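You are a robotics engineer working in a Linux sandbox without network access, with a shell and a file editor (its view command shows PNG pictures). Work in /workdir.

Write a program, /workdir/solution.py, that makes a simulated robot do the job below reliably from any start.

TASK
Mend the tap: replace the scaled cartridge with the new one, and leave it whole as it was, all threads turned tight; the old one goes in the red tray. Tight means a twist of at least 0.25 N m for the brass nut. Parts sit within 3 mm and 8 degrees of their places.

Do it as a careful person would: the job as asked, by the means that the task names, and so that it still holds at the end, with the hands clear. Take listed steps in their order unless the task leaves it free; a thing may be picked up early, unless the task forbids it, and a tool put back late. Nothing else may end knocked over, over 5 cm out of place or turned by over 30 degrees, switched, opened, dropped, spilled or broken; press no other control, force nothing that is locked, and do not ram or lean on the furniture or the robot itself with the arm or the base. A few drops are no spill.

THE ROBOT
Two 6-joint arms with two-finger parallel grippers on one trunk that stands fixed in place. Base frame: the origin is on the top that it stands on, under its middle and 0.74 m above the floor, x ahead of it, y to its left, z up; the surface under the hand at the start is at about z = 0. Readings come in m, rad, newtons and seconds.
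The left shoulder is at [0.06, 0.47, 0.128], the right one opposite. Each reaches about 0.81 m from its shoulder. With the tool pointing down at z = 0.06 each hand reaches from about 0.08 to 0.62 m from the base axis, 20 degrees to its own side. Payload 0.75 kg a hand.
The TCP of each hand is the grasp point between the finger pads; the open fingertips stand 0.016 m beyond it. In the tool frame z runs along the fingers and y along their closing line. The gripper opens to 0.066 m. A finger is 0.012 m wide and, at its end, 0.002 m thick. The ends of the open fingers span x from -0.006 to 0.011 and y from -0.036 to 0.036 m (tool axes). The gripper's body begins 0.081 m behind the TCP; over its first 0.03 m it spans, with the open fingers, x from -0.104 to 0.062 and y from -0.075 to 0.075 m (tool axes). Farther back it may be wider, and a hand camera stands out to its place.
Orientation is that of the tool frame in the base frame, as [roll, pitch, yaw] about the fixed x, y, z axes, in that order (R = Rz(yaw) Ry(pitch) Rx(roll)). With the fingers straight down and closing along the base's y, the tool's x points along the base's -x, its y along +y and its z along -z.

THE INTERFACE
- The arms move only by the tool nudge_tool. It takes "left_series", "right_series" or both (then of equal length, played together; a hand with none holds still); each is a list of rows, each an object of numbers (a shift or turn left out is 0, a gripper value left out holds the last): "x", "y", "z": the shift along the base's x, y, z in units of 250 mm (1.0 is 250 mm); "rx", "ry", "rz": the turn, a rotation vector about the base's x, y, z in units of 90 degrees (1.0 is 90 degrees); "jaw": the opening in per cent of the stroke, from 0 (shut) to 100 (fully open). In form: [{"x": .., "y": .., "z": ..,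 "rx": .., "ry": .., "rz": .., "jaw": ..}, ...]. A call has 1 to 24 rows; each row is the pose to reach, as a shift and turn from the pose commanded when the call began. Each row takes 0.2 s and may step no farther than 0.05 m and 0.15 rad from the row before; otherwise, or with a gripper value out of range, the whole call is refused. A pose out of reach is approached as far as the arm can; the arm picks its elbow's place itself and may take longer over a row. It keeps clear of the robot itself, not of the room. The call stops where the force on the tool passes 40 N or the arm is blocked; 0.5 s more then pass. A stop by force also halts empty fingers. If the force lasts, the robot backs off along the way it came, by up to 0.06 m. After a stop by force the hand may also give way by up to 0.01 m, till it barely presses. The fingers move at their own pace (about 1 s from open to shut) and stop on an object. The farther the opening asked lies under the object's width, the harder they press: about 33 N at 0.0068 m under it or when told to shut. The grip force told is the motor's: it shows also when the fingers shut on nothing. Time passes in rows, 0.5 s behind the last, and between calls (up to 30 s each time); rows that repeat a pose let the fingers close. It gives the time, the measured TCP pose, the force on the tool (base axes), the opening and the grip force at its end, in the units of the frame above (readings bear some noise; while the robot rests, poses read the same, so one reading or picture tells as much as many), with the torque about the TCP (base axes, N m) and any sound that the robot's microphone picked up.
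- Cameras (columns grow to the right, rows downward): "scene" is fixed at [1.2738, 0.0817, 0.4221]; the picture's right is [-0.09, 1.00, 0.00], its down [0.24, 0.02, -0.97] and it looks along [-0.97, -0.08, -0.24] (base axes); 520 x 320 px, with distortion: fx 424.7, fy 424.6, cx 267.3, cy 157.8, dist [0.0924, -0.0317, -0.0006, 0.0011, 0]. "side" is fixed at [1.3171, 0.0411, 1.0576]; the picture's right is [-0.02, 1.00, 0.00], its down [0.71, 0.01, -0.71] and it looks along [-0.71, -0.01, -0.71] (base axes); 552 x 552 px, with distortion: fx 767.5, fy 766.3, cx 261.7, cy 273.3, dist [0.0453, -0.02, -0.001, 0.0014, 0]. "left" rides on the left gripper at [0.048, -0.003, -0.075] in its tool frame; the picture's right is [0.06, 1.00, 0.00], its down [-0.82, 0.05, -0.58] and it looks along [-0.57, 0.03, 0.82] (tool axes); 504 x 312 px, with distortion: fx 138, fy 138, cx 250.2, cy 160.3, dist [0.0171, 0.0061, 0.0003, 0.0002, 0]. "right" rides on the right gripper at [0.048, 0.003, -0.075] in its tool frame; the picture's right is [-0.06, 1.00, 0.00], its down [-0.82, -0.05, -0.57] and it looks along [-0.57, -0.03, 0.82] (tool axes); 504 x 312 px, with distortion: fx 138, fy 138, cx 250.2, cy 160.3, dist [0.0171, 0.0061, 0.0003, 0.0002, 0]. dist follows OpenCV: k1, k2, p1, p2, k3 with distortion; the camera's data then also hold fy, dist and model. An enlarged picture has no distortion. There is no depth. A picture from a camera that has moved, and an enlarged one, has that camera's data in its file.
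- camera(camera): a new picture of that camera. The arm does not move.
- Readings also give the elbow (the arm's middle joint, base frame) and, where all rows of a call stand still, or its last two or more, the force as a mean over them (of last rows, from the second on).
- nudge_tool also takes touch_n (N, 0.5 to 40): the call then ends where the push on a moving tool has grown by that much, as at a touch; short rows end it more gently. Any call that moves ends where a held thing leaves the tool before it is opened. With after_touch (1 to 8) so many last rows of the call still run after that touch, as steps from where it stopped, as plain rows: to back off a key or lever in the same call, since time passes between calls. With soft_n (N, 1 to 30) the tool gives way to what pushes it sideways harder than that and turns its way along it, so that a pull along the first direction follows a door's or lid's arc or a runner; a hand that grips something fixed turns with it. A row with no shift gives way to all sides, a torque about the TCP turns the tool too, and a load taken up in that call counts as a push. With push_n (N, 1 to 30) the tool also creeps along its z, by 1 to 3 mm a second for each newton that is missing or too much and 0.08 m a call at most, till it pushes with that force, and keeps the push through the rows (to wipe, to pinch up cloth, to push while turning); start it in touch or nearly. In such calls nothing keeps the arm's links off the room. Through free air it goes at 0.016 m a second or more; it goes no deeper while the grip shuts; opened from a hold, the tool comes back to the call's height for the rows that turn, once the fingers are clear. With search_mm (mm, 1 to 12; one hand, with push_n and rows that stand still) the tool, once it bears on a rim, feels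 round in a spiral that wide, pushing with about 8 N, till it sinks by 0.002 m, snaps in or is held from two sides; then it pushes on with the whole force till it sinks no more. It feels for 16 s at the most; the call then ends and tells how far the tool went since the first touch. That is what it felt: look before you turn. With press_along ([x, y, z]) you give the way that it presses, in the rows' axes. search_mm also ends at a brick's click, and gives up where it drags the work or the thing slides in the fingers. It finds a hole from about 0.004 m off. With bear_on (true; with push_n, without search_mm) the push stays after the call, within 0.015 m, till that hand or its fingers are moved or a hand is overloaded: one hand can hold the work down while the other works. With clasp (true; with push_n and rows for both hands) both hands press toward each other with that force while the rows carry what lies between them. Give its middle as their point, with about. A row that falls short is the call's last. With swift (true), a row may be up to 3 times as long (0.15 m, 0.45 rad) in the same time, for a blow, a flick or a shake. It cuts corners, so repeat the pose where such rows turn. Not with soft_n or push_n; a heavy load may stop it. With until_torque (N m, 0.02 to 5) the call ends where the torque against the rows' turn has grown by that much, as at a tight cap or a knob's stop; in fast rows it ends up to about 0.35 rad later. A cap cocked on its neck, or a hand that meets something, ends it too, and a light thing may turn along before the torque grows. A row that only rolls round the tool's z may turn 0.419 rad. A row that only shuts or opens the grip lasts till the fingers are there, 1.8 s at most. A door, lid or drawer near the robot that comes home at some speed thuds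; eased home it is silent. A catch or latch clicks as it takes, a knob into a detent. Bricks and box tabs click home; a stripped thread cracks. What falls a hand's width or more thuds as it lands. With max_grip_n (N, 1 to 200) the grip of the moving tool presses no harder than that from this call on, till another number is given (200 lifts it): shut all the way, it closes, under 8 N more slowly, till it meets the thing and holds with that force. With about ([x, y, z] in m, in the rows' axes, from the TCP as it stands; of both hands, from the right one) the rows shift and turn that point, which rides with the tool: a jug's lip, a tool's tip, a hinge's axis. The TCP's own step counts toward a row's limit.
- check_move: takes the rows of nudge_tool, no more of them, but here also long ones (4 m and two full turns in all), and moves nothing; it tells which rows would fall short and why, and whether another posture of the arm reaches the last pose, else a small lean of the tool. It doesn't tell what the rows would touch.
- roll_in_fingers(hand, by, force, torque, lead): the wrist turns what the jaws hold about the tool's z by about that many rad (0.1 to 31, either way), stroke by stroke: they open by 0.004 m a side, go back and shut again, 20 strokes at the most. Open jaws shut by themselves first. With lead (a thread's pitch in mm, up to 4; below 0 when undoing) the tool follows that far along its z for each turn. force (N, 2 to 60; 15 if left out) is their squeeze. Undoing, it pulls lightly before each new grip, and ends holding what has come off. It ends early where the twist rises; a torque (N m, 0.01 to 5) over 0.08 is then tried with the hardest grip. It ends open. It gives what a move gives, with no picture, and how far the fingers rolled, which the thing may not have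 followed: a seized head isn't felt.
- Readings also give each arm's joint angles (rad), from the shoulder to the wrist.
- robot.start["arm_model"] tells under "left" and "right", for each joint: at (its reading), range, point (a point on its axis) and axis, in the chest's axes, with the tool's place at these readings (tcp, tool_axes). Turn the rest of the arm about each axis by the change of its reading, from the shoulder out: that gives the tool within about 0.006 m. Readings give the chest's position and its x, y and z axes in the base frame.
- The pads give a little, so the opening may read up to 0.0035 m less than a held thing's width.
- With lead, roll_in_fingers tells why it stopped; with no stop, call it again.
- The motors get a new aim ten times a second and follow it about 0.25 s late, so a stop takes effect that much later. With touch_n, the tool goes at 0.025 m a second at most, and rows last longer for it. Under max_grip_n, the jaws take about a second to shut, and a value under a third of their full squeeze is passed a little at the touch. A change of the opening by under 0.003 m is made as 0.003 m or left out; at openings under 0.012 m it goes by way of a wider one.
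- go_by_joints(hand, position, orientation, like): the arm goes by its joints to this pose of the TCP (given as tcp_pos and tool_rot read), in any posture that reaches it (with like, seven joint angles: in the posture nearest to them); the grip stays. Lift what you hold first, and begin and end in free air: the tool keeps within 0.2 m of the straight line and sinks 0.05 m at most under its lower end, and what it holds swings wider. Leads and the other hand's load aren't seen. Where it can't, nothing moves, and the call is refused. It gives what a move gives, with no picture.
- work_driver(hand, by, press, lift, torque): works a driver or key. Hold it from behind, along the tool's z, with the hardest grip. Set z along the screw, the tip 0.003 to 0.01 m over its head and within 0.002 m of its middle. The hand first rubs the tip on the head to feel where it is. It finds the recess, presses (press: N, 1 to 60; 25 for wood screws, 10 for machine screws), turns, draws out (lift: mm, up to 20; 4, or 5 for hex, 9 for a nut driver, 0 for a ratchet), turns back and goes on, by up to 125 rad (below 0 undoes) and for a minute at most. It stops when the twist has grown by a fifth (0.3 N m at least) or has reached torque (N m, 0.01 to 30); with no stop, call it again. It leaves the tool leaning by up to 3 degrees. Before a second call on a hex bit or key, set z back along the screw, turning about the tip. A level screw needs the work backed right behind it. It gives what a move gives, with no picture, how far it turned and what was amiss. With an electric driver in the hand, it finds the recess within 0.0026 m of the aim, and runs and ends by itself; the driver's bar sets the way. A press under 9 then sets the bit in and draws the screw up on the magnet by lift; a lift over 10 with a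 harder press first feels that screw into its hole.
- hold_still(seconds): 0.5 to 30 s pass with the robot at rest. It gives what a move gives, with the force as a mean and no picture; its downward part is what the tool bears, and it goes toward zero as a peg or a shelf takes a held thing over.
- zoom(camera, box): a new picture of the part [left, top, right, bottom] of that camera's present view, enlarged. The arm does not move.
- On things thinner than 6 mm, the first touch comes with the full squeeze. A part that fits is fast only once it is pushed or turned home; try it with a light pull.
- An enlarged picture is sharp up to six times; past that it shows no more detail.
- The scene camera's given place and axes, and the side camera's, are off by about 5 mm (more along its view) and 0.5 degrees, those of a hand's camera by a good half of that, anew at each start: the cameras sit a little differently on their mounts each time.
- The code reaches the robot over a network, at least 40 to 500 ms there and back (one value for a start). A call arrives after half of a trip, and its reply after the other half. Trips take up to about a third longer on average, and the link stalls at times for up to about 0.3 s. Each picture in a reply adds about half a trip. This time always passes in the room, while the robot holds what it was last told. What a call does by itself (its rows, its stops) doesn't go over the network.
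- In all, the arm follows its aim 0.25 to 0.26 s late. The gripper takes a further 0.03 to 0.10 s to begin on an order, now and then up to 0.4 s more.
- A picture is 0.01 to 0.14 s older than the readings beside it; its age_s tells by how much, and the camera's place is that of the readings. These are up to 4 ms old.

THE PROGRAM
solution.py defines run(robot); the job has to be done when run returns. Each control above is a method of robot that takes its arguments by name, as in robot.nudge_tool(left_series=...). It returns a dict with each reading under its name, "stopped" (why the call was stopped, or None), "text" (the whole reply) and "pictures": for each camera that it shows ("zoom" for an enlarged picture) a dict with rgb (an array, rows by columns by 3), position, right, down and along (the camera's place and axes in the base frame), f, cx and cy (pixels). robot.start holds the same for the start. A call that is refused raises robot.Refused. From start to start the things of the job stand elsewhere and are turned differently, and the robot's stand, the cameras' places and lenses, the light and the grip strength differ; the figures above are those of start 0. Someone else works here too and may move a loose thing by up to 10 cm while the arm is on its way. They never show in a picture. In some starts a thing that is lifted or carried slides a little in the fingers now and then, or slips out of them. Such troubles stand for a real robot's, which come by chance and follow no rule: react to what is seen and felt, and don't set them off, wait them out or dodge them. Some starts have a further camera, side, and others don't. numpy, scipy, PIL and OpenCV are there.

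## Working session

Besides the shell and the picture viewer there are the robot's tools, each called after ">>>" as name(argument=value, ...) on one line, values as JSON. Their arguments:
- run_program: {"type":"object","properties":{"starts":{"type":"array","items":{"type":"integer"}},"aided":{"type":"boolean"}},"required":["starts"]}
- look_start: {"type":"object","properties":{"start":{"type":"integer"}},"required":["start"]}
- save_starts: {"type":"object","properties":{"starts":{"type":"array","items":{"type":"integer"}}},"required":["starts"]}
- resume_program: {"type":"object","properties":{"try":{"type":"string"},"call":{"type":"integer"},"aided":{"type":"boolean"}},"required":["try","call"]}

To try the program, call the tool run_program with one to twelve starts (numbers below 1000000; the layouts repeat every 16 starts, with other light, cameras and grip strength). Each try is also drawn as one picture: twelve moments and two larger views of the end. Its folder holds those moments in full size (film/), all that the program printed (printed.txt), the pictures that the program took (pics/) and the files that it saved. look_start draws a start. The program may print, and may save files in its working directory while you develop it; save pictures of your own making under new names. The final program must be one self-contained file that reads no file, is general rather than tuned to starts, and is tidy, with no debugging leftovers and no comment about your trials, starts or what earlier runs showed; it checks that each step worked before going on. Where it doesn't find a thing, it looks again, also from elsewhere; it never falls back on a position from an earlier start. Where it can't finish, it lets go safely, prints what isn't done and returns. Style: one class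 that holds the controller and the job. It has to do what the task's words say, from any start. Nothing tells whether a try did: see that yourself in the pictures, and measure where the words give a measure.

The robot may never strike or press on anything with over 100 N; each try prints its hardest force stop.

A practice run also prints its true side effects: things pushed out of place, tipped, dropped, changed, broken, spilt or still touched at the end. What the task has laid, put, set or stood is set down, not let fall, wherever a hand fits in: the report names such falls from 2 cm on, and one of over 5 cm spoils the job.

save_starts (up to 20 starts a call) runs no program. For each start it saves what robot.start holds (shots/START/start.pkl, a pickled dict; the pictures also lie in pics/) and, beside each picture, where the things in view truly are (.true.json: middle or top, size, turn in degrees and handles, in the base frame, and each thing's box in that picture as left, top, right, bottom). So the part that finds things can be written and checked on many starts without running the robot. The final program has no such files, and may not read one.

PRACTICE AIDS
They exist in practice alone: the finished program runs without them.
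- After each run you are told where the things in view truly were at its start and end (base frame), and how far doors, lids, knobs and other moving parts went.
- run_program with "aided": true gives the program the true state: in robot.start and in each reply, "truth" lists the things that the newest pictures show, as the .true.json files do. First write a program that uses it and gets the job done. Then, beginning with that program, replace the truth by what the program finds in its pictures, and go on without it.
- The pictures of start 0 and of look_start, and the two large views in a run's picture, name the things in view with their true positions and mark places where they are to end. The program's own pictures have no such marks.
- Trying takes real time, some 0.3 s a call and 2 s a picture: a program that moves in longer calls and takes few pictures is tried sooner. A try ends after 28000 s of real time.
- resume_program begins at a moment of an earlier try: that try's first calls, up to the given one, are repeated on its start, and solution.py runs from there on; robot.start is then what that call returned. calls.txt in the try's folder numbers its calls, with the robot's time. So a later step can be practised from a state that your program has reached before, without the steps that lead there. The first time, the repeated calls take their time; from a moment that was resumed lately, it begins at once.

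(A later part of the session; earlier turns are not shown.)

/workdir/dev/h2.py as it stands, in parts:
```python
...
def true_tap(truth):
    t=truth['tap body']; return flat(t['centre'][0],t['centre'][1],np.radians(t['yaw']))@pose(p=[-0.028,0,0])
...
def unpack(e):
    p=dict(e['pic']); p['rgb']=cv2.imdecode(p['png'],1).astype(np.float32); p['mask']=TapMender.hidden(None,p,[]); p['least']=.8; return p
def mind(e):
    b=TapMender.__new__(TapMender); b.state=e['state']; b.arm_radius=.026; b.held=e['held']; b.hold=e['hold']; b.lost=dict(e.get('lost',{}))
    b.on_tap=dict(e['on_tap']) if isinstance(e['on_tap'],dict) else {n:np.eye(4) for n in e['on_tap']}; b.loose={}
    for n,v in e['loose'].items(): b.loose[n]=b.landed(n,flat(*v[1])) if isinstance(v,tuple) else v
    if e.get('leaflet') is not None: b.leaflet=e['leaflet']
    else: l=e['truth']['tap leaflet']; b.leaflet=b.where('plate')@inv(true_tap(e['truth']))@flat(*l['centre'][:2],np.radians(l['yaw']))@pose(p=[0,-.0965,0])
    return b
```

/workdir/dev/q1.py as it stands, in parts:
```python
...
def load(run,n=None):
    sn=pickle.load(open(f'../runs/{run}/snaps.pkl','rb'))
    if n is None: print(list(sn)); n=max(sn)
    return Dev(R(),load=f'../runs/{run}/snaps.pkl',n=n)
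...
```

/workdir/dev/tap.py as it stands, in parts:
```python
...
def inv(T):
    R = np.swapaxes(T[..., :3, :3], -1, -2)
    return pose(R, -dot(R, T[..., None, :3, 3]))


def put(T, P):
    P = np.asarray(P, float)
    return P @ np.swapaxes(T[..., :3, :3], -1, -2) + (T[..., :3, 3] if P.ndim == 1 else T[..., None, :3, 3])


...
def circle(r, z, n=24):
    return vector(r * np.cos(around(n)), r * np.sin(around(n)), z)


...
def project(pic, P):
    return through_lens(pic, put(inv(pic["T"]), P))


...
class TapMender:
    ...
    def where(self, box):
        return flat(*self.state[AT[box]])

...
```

```bash
cd /workdir; cat src/1_head.py
```

```text
"""Mend the tap: lever, dome and nut off, scaled cartridge to the tray, new one in, all back on."""
from collections import namedtuple
from contextlib import suppress
from functools import lru_cache

import cv2
import numpy as np
from scipy.ndimage import gaussian_filter1d
from scipy.spatial.transform import Rotation

UP = np.array([0.0, 0.0, 1.0])
TURN = 2 * np.pi
OLD, NEW = "old cartridge", "new cartridge"

# ---- The things of the job (m). The tap's frame is on its axis, with x along the spout. ----

# Length, width, foot, top, edge radius, step between the points at which an edge is measured.
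BOXES = {"mat": (0.5, 0.22, 0.0, 0.008, 0.001, 0.008),
         "plate": (0.14, 0.11, 0.008, 0.024, 0.0015, 0.004),
         "tray": (0.095, 0.1155, 0.008, 0.028, 0.0015, 0.005)}
MAT_TOP, TRAY_FLOOR, PLATE_TOP, NECK_TOP, STEM_TOP = 0.008, 0.012, 0.024, 0.1, 0.136
THREAD_LENGTH, THREAD_TURNS, HUB_TOP = 0.0045, 3, 0.025
# The leaflet's face leans back from its front edge, which its x runs along, onto a prop.
LEAFLET_WIDTH, LEAFLET_SLOPE, LEAFLET_PROP = 0.42, np.array([0, 0.152, 0.265]), np.array([0, -0.041, 0.265])

# A solid is a box with rounded upright edges: middle x and y, half x and y, radius, foot, top.
SOLIDS = {"plate": [(0, 0, 0.07, 0.055, 0, 0, PLATE_TOP)],
          "body": [(0, 0, 0, 0, 0.029, 0, 0.088), (0, 0, 0, 0, 0.0215, 0, NECK_TOP)],
          "spout": [(0.048, 0, 0.028, 0.016, 0, 0.043, 0.069), (0.1, 0, 0.026, 0.016, 0, 0.05, 0.078)],
          "tray": [(side * x, side * y, 0.0475 - x, 0.058 - y, 0, 0, 0.028)
                   for x, y in ((0.045, 0), (0, 0.0555)) for side in (-1, 1)],
          "lever": [(0, 0, 0, 0, 0.023, 0, HUB_TOP), (0.04, 0, 0.02, 0.01, 0, 0.018, 0.03),
                    (0.078, 0, 0.017, 0.01, 0, 0.024, 0.035)],
          "dome": [(0, 0, 0, 0, 0.028, 0, 0.032)],
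          "nut": [(0, 0, 0, 0, 0.025, 0, 0.02)],
          OLD: [(0, 0, 0, 0, 0.0175, 0, 0.035), (0, 0, 0, 0, 0.012, 0.035, 0.042), (0, 0, 0.0045, 0.0045, 0, 0.042, 0.062)]}
SOLIDS[NEW] = SOLIDS[OLD]

# A part's frame is at the middle of its foot.
#   middle, size: a ball that holds it.       period: the turn after which it looks the same.
#   seat: its height on the tap.              leeway: how much higher it may look when just set on.
#   entry: the height that it must clear there.
#   grips: the pads' middle, the width that the jaws then read, and the number of ways round; the first is for the tap.
#   steepest: how far the hand may lean at the tap.
#   attitudes: turns about x, then y, in which it can be let go, best first; from under 1 rad it tips upright.
Part = namedtuple("Part", "middle size period seat leeway entry grips steepest attitudes")
ROUND_ATTITUDES = [(0, 0), (0, 0.5), (0, 0.9), (0, TURN / 4), (0, TURN / 2)]
CARTRIDGE = Part(0.027 * UP, 0.035, TURN / 4, 0.074, 0.002, NECK_TOP, [(0.0535 * UP, 0.0077, 4), (0.021 * UP, 0.034, 24)],
                 0.45, [(0, 0), (0, TURN / 4)])
PARTS = {"lever": Part(np.array([0.015, 0, 0.016]), 0.075, TURN, 0.122, 0.006, STEM_TOP,
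                       [(0.013 * UP, 0.0453, 24), (0.005 * UP, 0.0453, 24)]
                       + [((x, 0, z), 0.019, 2) for x, z in ((0.04, 0.023), (0.04, 0.017), (0.075, 0.028), (0.075, 0.021))],
                       0.3, [(0, 0), (0, -0.5), (0.5, 0), (-0.5, 0), (0, -0.9), (0.8, 0), (-0.8, 0),
                             (TURN / 4, 0), (-TURN / 4, 0), (TURN / 4, -0.6), (-TURN / 4, -0.6), (0, 3.02)]),
         "dome": Part(0.016 * UP, 0.032, 0, 0.088, 0.003, STEM_TOP, [(0.016 * UP, 0.0552, 24)], 0.3, ROUND_ATTITUDES),
         "nut": Part(0.01 * UP, 0.028, 0, 0.092, 0.007, STEM_TOP, [(z * UP, 0.0487, 24) for z in (0.0115, 0.007)], 0.3, ROUND_ATTITUDES),
         OLD: CARTRIDGE._replace(steepest=0.3), NEW: CARTRIDGE}
# The lever also stays when tipped onto its handle.
TIPPED = np.array([[0.9, 0, 0.436, 0.002], [0, 1, 0, 0], [-0.436, 0, 0.9, 0.01], [0, 0, 0, 1]])
Grasp = namedtuple("Grasp", "tool width")  # the tool's pose in a part's frame; what the jaws then read
TIGHT = 0.4  # N m
# The likeness from which a thing counts as seen where it is expected, as found anywhere, and from which no better is sought.
FAIR, SURE, CERTAIN = 0.45, 0.55, {"lever": 0.74, "dome": 0.7, "nut": 0.8, OLD: 0.6, NEW: 0.62}
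FAR_OFF = (25, 14, 7, 4, 3)  # pixels within which a camera that is new to the work place seeks edges, in turn

# ---- The robot ----

JAW, PAD, WRIST, UPPER_ARM, FOREARM = 0.066, 0.008, 0.2, 0.306, 0.3
ROLL_LIMIT = 2.85
# The corners of a finger as the hand's camera sees it; y counts from its pad.
FINGER = np.array([[0.008, 0.001, 0.017], [0.008, 0.004, 0.017], [0.014, 0.02, -0.03], [0.018, 0.045, -0.06],
                   [-0.06, 0.07, -0.1], [-0.025, 0.001, -0.08], [-0.006, 0.001, 0.017]])
STIFFNESS = np.array([43, 265, 227, 10, 37, 10.0])
# How far the command leads each joint (rad) while it goes back and while it goes on.
SLACK = np.array([[-2.4, 0, -13, -2, -3, -4.5], [1.5, -3, 0.5, 2, 4, 4]]) / 1000
SLACK_PER_M = np.array([[0, -94, 0, 0, 0, 0], [0] * 6]) / 1000

# The state of the Kalman filter, as spreads at the start: joint offsets, errors of the cameras'
# mounts, places (x, y, yaw) of the boxes, and what is left over in a single picture.
SPREADS = {"left": [0.03, 0.02, 0.03, 0.06, 0.05, 0.02], "right": [0.03, 0.02, 0.03, 0.06, 0.05, 0.02],
           "left eye": [0.002] * 3 + [0.005] * 3, "right eye": [0.002] * 3 + [0.005] * 3,
           "scene": [0.005, 0.005, 0.01] + [0.008] * 3, "side": [0.005, 0.005, 0.01] + [0.008] * 3,
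           "mat": [0.004, 0.004, 0.02], "plate": [0.004, 0.004, 0.02], "tray": [0.008, 0.008, 0.05],
           "jitter": [0.0004] * 3 + [0.001] * 3}
ENDS = np.cumsum([len(spread) for spread in SPREADS.values()])
AT = {name: slice(end - len(spread), end) for (name, spread), end in zip(SPREADS.items(), ENDS)}
STATES = ENDS[-1]


class Retry(Exception):
    """A step went amiss and may be begun again."""


class GiveUp(Exception):
    """The job can't be finished."""


# ---- Geometry. Poses are 4 x 4 matrices; most helpers also take stacks of them. ----

def length(v):
    return np.linalg.norm(v, axis=-1)


def unit(v):
    return v / np.maximum(length(v), 1e-12)[..., None]


def dot(a, b):
    return (a * b).sum(-1)


def vector(*parts):
    return np.stack(np.broadcast_arrays(*parts), -1).astype(float)


def rot(v):
    v = np.asarray(v, float)
    if v.ndim == 1:
        return cv2.Rodrigues(v)[0]
    return Rotation.from_rotvec(v.reshape(-1, 3)).as_matrix().reshape(v.shape + (3,))


def pose(R=np.eye(3), p=(0, 0, 0)):
    T = np.zeros(np.broadcast_shapes(R.shape[:-2], np.shape(p)[:-1]) + (4, 4))
    T[..., :3, :3], T[..., :3, 3], T[..., 3, 3] = R, p, 1
    return T


def inv(T):
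    R = np.swapaxes(T[..., :3, :3], -1, -2)
    return pose(R, -dot(R, T[..., None, :3, 3]))


def put(T, P):
    P = np.asarray(P, float)
    return P @ np.swapaxes(T[..., :3, :3], -1, -2) + (T[..., :3, 3] if P.ndim == 1 else T[..., None, :3, 3])


def flat(x, y, yaw, z=0.0):
    return pose(rot(vector(0, 0, yaw)), vector(x, y, z))


def tilted(attitude):
    return Rotation.from_euler("xy", attitude).as_matrix()


def yaw_of(T):
    return np.arctan2(T[..., 1, 0], T[..., 0, 0])


def nudged(T, x):
    """T shifted by x[:3] and turned about its own origin by x[3:], both in the base's axes."""
    return pose(rot(x[..., 3:]) @ T[..., :3, :3], T[..., :3, 3] + x[..., :3])


def jolted(T, pivot, x):
    """The same, but turned about a point of its own frame."""
    return nudged(T @ pose(p=pivot), x) @ pose(p=-pivot)


def lifted(T, by):
    return pose(p=vector(0, 0, by)) @ T


def gap(A, B):
    """The nudge that takes A to B."""
    return np.r_[B[:3, 3] - A[:3, 3], Rotation.from_matrix(B[:3, :3] @ A[:3, :3].T).as_rotvec()]


def down(p, heading, lean=0.0):
    """The tool with its pads' middle at p, its fingers down and leaning toward the heading."""
    R = rot(vector(0, 0, heading)) @ rot(vector(0, -lean, 0)) @ np.diag([-1.0, 1.0, -1.0])
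    return pose(R, p - PAD * R[..., 2])


def rigid(axes, p):
    u, _, vt = np.linalg.svd(np.array(axes, float).T)
    return pose(u @ vt, p)


def twists(T):
    """Shifts along and turns about the axes of T, as columns (shift at the origin, turn)."""
    R, p = T[:3, :3], T[:3, 3]
    return np.block([[R, np.cross(p, R.T).T], [np.zeros((3, 3)), R]])


def around(n):
    return np.arange(n) * TURN / n


def grid(*axes):
    return np.stack(np.meshgrid(*axes, indexing="ij"), -1).reshape(-1, len(axes)).astype(float)


def circle(r, z, n=24):
    return vector(r * np.cos(around(n)), r * np.sin(around(n)), z)


def outline(solid):
    """Points on the rims of a solid."""
    x, y, half_x, half_y, r, foot, top = solid
    if r:
        return np.vstack([circle(r, foot, 12), circle(r, top, 12), vector(0, 0, [foot, top])])
    return grid(np.linspace(x - half_x, x + half_x, 3), [y - half_y, y + half_y], [foot, top])


def distance(solid, P, overhang=False):
    """How far the points are outside a solid; what lies under it counts as inside, unless it may overhang."""
    x, y, half_x, half_y, r, foot, top = solid
    a, b = np.abs(P[..., 0] - x) - half_x, np.abs(P[..., 1] - y) - half_y
    side = np.hypot(a.clip(0), b.clip(0)) + np.maximum(a, b).clip(None, 0) - r
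    end = np.maximum(foot - P[..., 2], P[..., 2] - top) if overhang else P[..., 2] - top
    return np.hypot(side.clip(0), end.clip(0)) + np.maximum(side, end).clip(None, 0)


@lru_cache(None)
def shape(name):
    return np.vstack([outline(solid) for solid in SOLIDS[name]])


@lru_cache(None)
def hand_points(opening):
    """Points on the outside of the fingers, the gripper's body and the wrist, in the tool frame."""
    fingers = [grid([-0.007 - 0.18 * up, 0.007 + 0.18 * up], side * (opening / 2 + np.array([0, 0.003 + 0.55 * up])), [0.016 - up])
               for side in (-1, 1) for up in (0, 0.008, 0.016, 0.026, 0.038, 0.052, 0.066)]
    rail = [grid([-0.03, 0, 0.03], np.linspace(-0.075, 0.075, 7), [-0.081]), grid([-0.03, 0.03], [-0.075, -0.05, 0.05, 0.075], [-0.105])]
    cameras = [grid([-0.104, -0.08, -0.055, 0.062], [-0.028, 0, 0.028], [-0.078]), grid([-0.104, 0.062], [-0.028, 0.028], [-0.13])]
    return np.vstack(fingers + rail + cameras + [circle(0.045, z, 8) for z in (-0.165, -WRIST)])


def opening_for(width):
    return min(width + 0.016, JAW)


@lru_cache(None)
def grasps(name, at_tap=False):
    """The ways to take a part. Each holds rows of tool poses; those in one row hold it alike, as it is round."""
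    part, found = PARTS[name], []
    leans = np.arange(-21, 21) * 0.15
    for point, width, ways in part.grips[:1] if at_tap else part.grips:
        lean, heading = grid(leans[np.abs(leans) < (part.steepest + 0.01 if at_tap else 4)], around(ways)).T
        shy = 0.006 * np.abs(np.sin(lean)) * np.cos(lean)  # so that the corner of a leaning fingertip goes no deeper
        tools = down(point + np.outer(shy, UP), heading, lean).reshape(-1, ways if part.period < TURN and ways > 4 else 1, 4, 4)
        P = put(tools[:, 0], np.vstack([hand_points(width + 0.004), hand_points(opening_for(width))]))
        room = np.min([distance(solid, P, True) for solid in SOLIDS[name]], (0, 2))
        found.append(Grasp(tools[room > 0.0005], width))
    return found


def some(rows, count):
    """The indices of at most so many of the rows, from all over them."""
    return np.random.default_rng(0).permutation(len(rows))[:count]
```

```bash
cd /workdir; cat dev/h2.py; cat dev/blind.py; ls runs/060_start534/pics | wc -l; ls runs/060_start534/pics | head -60
```

```text
import pickle, time, traceback, numpy as np, cv2
import tap
from tap import *
np.set_printoptions(precision=1,suppress=True,linewidth=170)
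TN={'lever':'tap lever','dome':'cover dome','nut':'brass nut','old cartridge':'scaled cartridge','new cartridge':'new cartridge'}
CENTRE={'lever':(.0365,0,.0175),'dome':(0,0,.016),'nut':(0,0,.01),OLD:(0,0,.031),NEW:(0,0,.031)}
def true_name(truth,name):
    if TN[name] in truth: return TN[name]
    for k in truth:
        if name=='nut' and 'nut' in k: return k
def true_tap(truth):
    t=truth['tap body']; return flat(t['centre'][0],t['centre'][1],np.radians(t['yaw']))@pose(p=[-0.028,0,0])
KEEP=('robot','pics','snaps','log')
deg=lambda T:np.degrees(np.arccos(np.clip(T[2,2],-1,1)))
class Dev(TapMender):
    SAVE=True; WATCH=False
    def __init__(s,robot,load=None,n=None):
        s.pics=[]; s.snaps={}; s.log=[]
        if load:
            s.__dict__.update(pickle.loads(pickle.load(open(load,'rb'))[n])); s.robot=robot
            if 'right_tcp_pos' in robot.start: s.now=robot.start
            return
        s.n=0; s.step=0; s.truth={}; s.fresh=set(); s.tag=''
        super().__init__(robot); s.aided=bool(robot.start.get('truth')); s.take(robot.start)
    def take(s,r):
        if r.get('truth') is None: return
        s.fresh=set()
        for t in r['truth']:
            if 'centre' in t: s.truth[t['name']]=t; s.fresh.add(t['name'])
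    def say(s,*a): print(f"[{s.n} {s.now.get('t',0):.0f}s]",*a)
    def call(s,name,**a):
        try: r=super().call(name,**a)
        finally: s.n+=1
        if r.get('stopped'): s.say('STOP',name,r['stopped'][:90])
        odd=[l for l in r['text'].split('\n') if l and not l.startswith(('hardest press','left_','right_','chest','t:','stops so','stopped','right joints','left joints'))]
        if odd and name not in('camera','zoom'): s.say('TEXT',name,[o[:140] for o in odd])
        s.take(r)
        if s.hand and 'right_tcp_pos' in r:
            s.log.append((s.n,name,r['t'],s.hand,s.tool(),s.opening(),r[s.hand+'_contact_force'],r[s.hand+'_moment'],s.tag))
        return r
    def keep(s,p,kind):
        if s.SAVE:
            s.pics.append(dict(pic=p,kind=kind,n=s.n,tag=s.tag,truth={k:s.truth[k] for k in s.truth},fresh=set(s.fresh),state=s.state.copy(),held=s.held,hold=s.hold,on_tap=dict(s.on_tap),loose=dict(s.loose),lost=dict(s.lost),leaflet=s.leaflet))
            if len(s.pics)>3: s.pack(s.pics[-4])
    def pack(s,e):
        p=e['pic']
        if 'png' not in p: e['pic']={k:v for k,v in p.items() if k not in('rgb','layers','mask')}; e['pic']['png']=cv2.imencode('.jpg',p['rgb'].astype(np.uint8),[1,97,cv2.IMWRITE_JPEG_SAMPLING_FACTOR,cv2.IMWRITE_JPEG_SAMPLING_FACTOR_444])[1]
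    def look(s,c):
        p=super().look(c); s.keep(p,'wide'); return p
    def close_up(s,c,point,r):
        p=super().close_up(c,point,r); s.keep(p,'zoom'); return p
    def find_leaflet(s,pics):
        L0=s.leaflet; super().find_leaflet(pics)
        if s.aided and 'tap leaflet' in s.truth and (s.leaflet is not L0 or s.step in(2,11)):
            l=s.truth['tap leaflet']; L=flat(*l['centre'][:2],np.radians(l['yaw']))@pose(p=[0,-.0965,0]); D=inv(L)@inv(s.frame())@s.leaflet
            s.say('leaflet err',D[:2,3]*1e3,'%.1f'%np.degrees(yaw_of(D)))
    def bear_down(s,f):
        r=super().bear_down(f); s.show(f'bore {f}'); return r
    def register(s,pic,reaches=(10,5,3)):
        before=s.tool() if s.hand==pic['camera'] else None; pl=s.where('plate')
        a=super().register(pic,reaches)
        if before is not None:
            d=gap(inv(pl)@before,inv(s.where('plate'))@s.tool())
            bad=sum(v[0] for v in a.values())<.6*sum(v[1] for v in a.values())
            if length(d[:3])>.0025 or sum(v[0] for v in a.values())<.4*sum(v[1] for v in a.values()): s.say('reg','BAD' if bad else '',d[:3]*1e3,list(a.values()))
        return a
    def frame(s):
        return s.where('plate')@inv(true_tap(s.truth)) if 'tap body' in s.truth else np.eye(4)
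    def at(s,P): return (put(inv(s.where('plate')),P)*1e3).round().astype(int)
    def err(s,name,T):
        k=true_name(s.truth,name) if s.aided else None
        if T is None: return ''
        msg=f'tilt {deg(T):.0f}'
        if not k: return msg
        t=s.truth[k]; e=(put(T,CENTRE[name])-put(s.frame(),t['centre']))*1e3; per=np.degrees(PARTS[name].period)
        msg+=f"/{t['tilt']} err {e}"
        if per and t['tilt']<30: msg+=' yaw %.0f'%((np.degrees(yaw_of(inv(s.frame())@T))-t['yaw']+per/2)%per-per/2)
        return msg+('' if k in s.fresh else ' (stale)')
    def match(s,name,pic,T,steps,*a,**k):
        r=super().match(name,pic,T,steps,*a,**k); s.last=r[0]; s.lasts=getattr(s,'lasts',[])[-5:]+[round(float(r[0]),2)]; return r
    def locate(s,name):
        s.tag='locate '+name; s.lasts=[]
        try: super().locate(name)
        finally: s.say(f'locate {name} {s.lasts}',*([s.at(s.middle_of(name)),s.err(name,s.loose[name])] if name in s.loose else []))
    def examine(s,name,spot):
        s.tag='examine '+name; score,T=super().examine(name,spot)
        s.say(f'examine {name} {score:.2f} spot',s.at(spot),s.err(name,T)); return score,T
    def search(s,name):
        s.tag='search '+name; s.say('search',name,s.at(s.lost[name])); return super().search(name)
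    def suspects(s,last,pics):
        r=super().suspects(last,pics); k=true_name(s.truth,next(iter(s.lost))) if s.aided else None
        if k:
            c=put(s.frame(),s.truth[k]['centre']); d=[length((x-c)[:2]) for x in r]; s.say('suspects: truth',s.at(c),'tilt',s.truth[k]['tilt'],'rank',int(np.argmin(d)),'off %.0f'%(min(d)*1e3),'' if k in s.fresh else '(stale)')
        return r
    def find_again(s,box,pic):
        b=s.where(box); super().find_again(box,pic); s.say("find_again",box,gap(b,s.where(box))[:2]*1e3)
    def measure_hold(s):
        s.tag='hold '+str(s.held); before=s.hold; s.lasts=[]; super().measure_hold(); d=gap(before,s.hold)
        s.say(f"hold {s.held} {s.lasts} d",d[[0,2]]*1e3,'%.1f'%np.degrees(d[4]),s.err(s.held,s.pose_of(s.held)))
    def show(s,tag):
        T=inv(s.where('plate'))@s.tool(); h=s.hand
        s.say(tag,h[0],T[:3,3]*1e3,'tilt',np.degrees(T[:2,2]),'hd %.0f'%np.degrees(np.arctan2(-T[1,0],-T[0,0])),'F',s.now[h+'_contact_force'],'Mz',s.now[h+'_moment'][2],'w',s.opening())
    def close_on(s,name,grasp):
        try: return super().close_on(name,grasp)
        finally: s.show('closed on '+name)
    def lower(s,yaw):
        n=s.n; r=super().lower(yaw); s.show(f'lowered {s.held} high {r*1e3:.1f} calls {s.n-n}'); return r
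    def seen_on_tap(s,name):
        s.tag='seat '+name; score,T=super().seen_on_tap(name); ref=s.heights.get(OLD if name==NEW else name,(0,PARTS[name].seat))
        s.say(f'seen {name} {score:.2f} rise {(T[2,3]-ref[1])*1e3:.1f}',s.err(name,T)); return score,T
    def spin(s,angle,step=0.4,**how):
        r0=s.roll(); r=super().spin(angle,step,**how)
        if s.opening()<0.055: s.show(f'spin {s.roll()-r0:.2f}')
        return r
    def let_go(s):
        s.show(f'let go {s.held} tilt {deg(s.pose_of(s.held)):.0f}'); return super().let_go()
    def steps(s): return super().steps()[s.step:]
    def free_hand(s):
        s.snaps[s.n]=pickle.dumps({k:v for k,v in s.__dict__.items() if k not in KEEP}); return super().free_hand()
    def attempt(s,step,*args):
        s.say('=====',step.__name__,*args); s.tag=step.__name__
        r=super().attempt(step,*args); s.step+=1
        return r
    def go(s):
        import sys,io
        real=sys.stdout; sys.stdout=buf=io.StringIO()
        try: s.mend()
        except Exception: traceback.print_exc(file=sys.stdout)
        finally:
            sys.stdout=real; text=buf.getvalue(); open('full.txt','w').write(text)
            print('\n'.join(l[:150].replace('; trying again','') for l in text.split('\n') if l and (l[0]!='[' or 'leant' in l or 'STOP' in l and 'torque grew' not in l and 'left the tool' not in l))[-700:])
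            for e in s.pics: s.pack(e)
            pickle.dump(s.snaps,open('snaps.pkl','wb')); pickle.dump(s.pics,open('data.pkl','wb')); pickle.dump(s.log,open('log.pkl','wb'))
            s.say('end; cpu %.0f s'%time.process_time())
def unpack(e):
    p=dict(e['pic']); p['rgb']=cv2.imdecode(p['png'],1).astype(np.float32); p['mask']=TapMender.hidden(None,p,[]); p['least']=.8; return p
def mind(e):
    b=TapMender.__new__(TapMender); b.state=e['state']; b.arm_radius=.026; b.held=e['held']; b.hold=e['hold']; b.lost=dict(e.get('lost',{}))
    b.on_tap=dict(e['on_tap']) if isinstance(e['on_tap'],dict) else {n:np.eye(4) for n in e['on_tap']}; b.loose={}
    for n,v in e['loose'].items(): b.loose[n]=b.landed(n,flat(*v[1])) if isinstance(v,tuple) else v
    if e.get('leaflet') is not None: b.leaflet=e['leaflet']
    else: l=e['truth']['tap leaflet']; b.leaflet=b.where('plate')@inv(true_tap(e['truth']))@flat(*l['centre'][:2],np.radians(l['yaw']))@pose(p=[0,-.0965,0])
    return b
from h2 import *
class Blind(Dev):
    def find_work_place(s,pics):
        c=pics[0]['camera']
        ok=c in s.arms and super().find_work_place(pics)
        s.say('find_work_place',c,ok); 
        if ok: print('found by',c,'call',s.n)
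        return ok
class NoSide(Dev):
    def __init__(s,robot):
        super().__init__(robot); s.fixed_cameras=['scene']; s.shots.pop('side',None); print('no side')
def which(robot,ns):
    p=np.array(robot.start['pictures']['scene']['position'])
    for n in ns:
        if np.abs(np.array(pickle.load(open(f'/workdir/shots/{n}/start.pkl','rb'))['pictures']['scene']['position'])-p).max()<2e-4: return True
248
000_left.json
000_left.png
000_right.json
000_right.png
000_scene.json
000_scene.png
000_side.json
000_side.png
007_right.json
007_right.png
009_right.json
009_right.png
014_right.json
014_right.png
015_scene.json
015_scene.png
020_right.json
020_right.png
023_right.json
023_right.png
027_right.json
027_right.png
029_right.json
029_right.png
033_right.json
033_right.png
037_right.json
037_right.png
038_zoom.json
038_zoom.png
042_right.json
042_right.png
043_zoom.json
043_zoom.png
044_zoom.json
044_zoom.png
045_scene.json
045_scene.png
049_right.json
049_right.png
050_zoom.json
050_zoom.png
053_right.json
053_right.png
059_zoom.json
059_zoom.png
064_scene.json
064_scene.png
070_right.json
070_right.png
074_right.json
074_right.png
079_right.json
079_right.png
080_zoom.json
080_zoom.png
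084_right.json
084_right.png
085_zoom.json
085_zoom.png
```

```bash
cd /workdir/dev; cat > x1.py <<'EOF'
from h2 import *
D=pickle.load(open('/workdir/runs/060_start534/data.pkl','rb'))
tiles=[]
for i,e in enumerate(D):
    if e['tag'].startswith('examine lever') and e['kind']=='zoom' and (55<e['n']<69 or 160<e['n']<168 or 186<e['n']<195 or 213<e['n']<220):
        p=unpack(e); b=mind(e); im=p['rgb'].astype(np.uint8).copy()
        t=e['truth']['tap lever']; c=put(b.where('plate')@inv(true_tap(e['truth'])),t['centre'])
        uv=project(p,c[None])[0]; cv2.circle(im,tuple(int(v) for v in uv),4,(255,0,255),1)
        im=cv2.resize(im,(400,300)); cv2.putText(im,f"{i} n{e['n']} {p['camera']}",(4,16),0,.5,(255,255,0),1); tiles.append(im); print(i,e['n'],p['camera'],p['rgb'].shape,t['centre'],t['yaw'],t['tilt'])
while len(tiles)%3: tiles.append(tiles[0]*0)
cv2.imwrite('x1.png',np.vstack([np.hstack(tiles[i:i+3]) for i in range(0,len(tiles),3)])[...,::-1])
EOF
python3 x1.py
```

```text
23 63 right (313, 504, 3) [0.136, -0.362, 0.012] -47.0 174
25 67 right (313, 504, 3) [0.136, -0.362, 0.012] -47.0 174
26 68 scene (321, 520, 3) [0.136, -0.362, 0.012] -47.0 174
72 163 left (313, 504, 3) [0.136, -0.362, 0.012] -47.0 174
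74 166 left (313, 504, 3) [0.136, -0.362, 0.012] -47.0 174
75 167 scene (321, 520, 3) [0.136, -0.362, 0.012] -47.0 174
89 190 left (313, 504, 3) [0.136, -0.362, 0.012] -47.0 174
91 193 left (313, 504, 3) [0.136, -0.362, 0.012] -47.0 174
92 194 scene (321, 520, 3) [0.136, -0.362, 0.012] -47.0 174
106 216 left (313, 504, 3) [0.136, -0.362, 0.012] -47.0 174
108 218 left (313, 504, 3) [0.136, -0.362, 0.012] -47.0 174
109 219 scene (321, 520, 3) [0.136, -0.362, 0.012] -47.0 174
```

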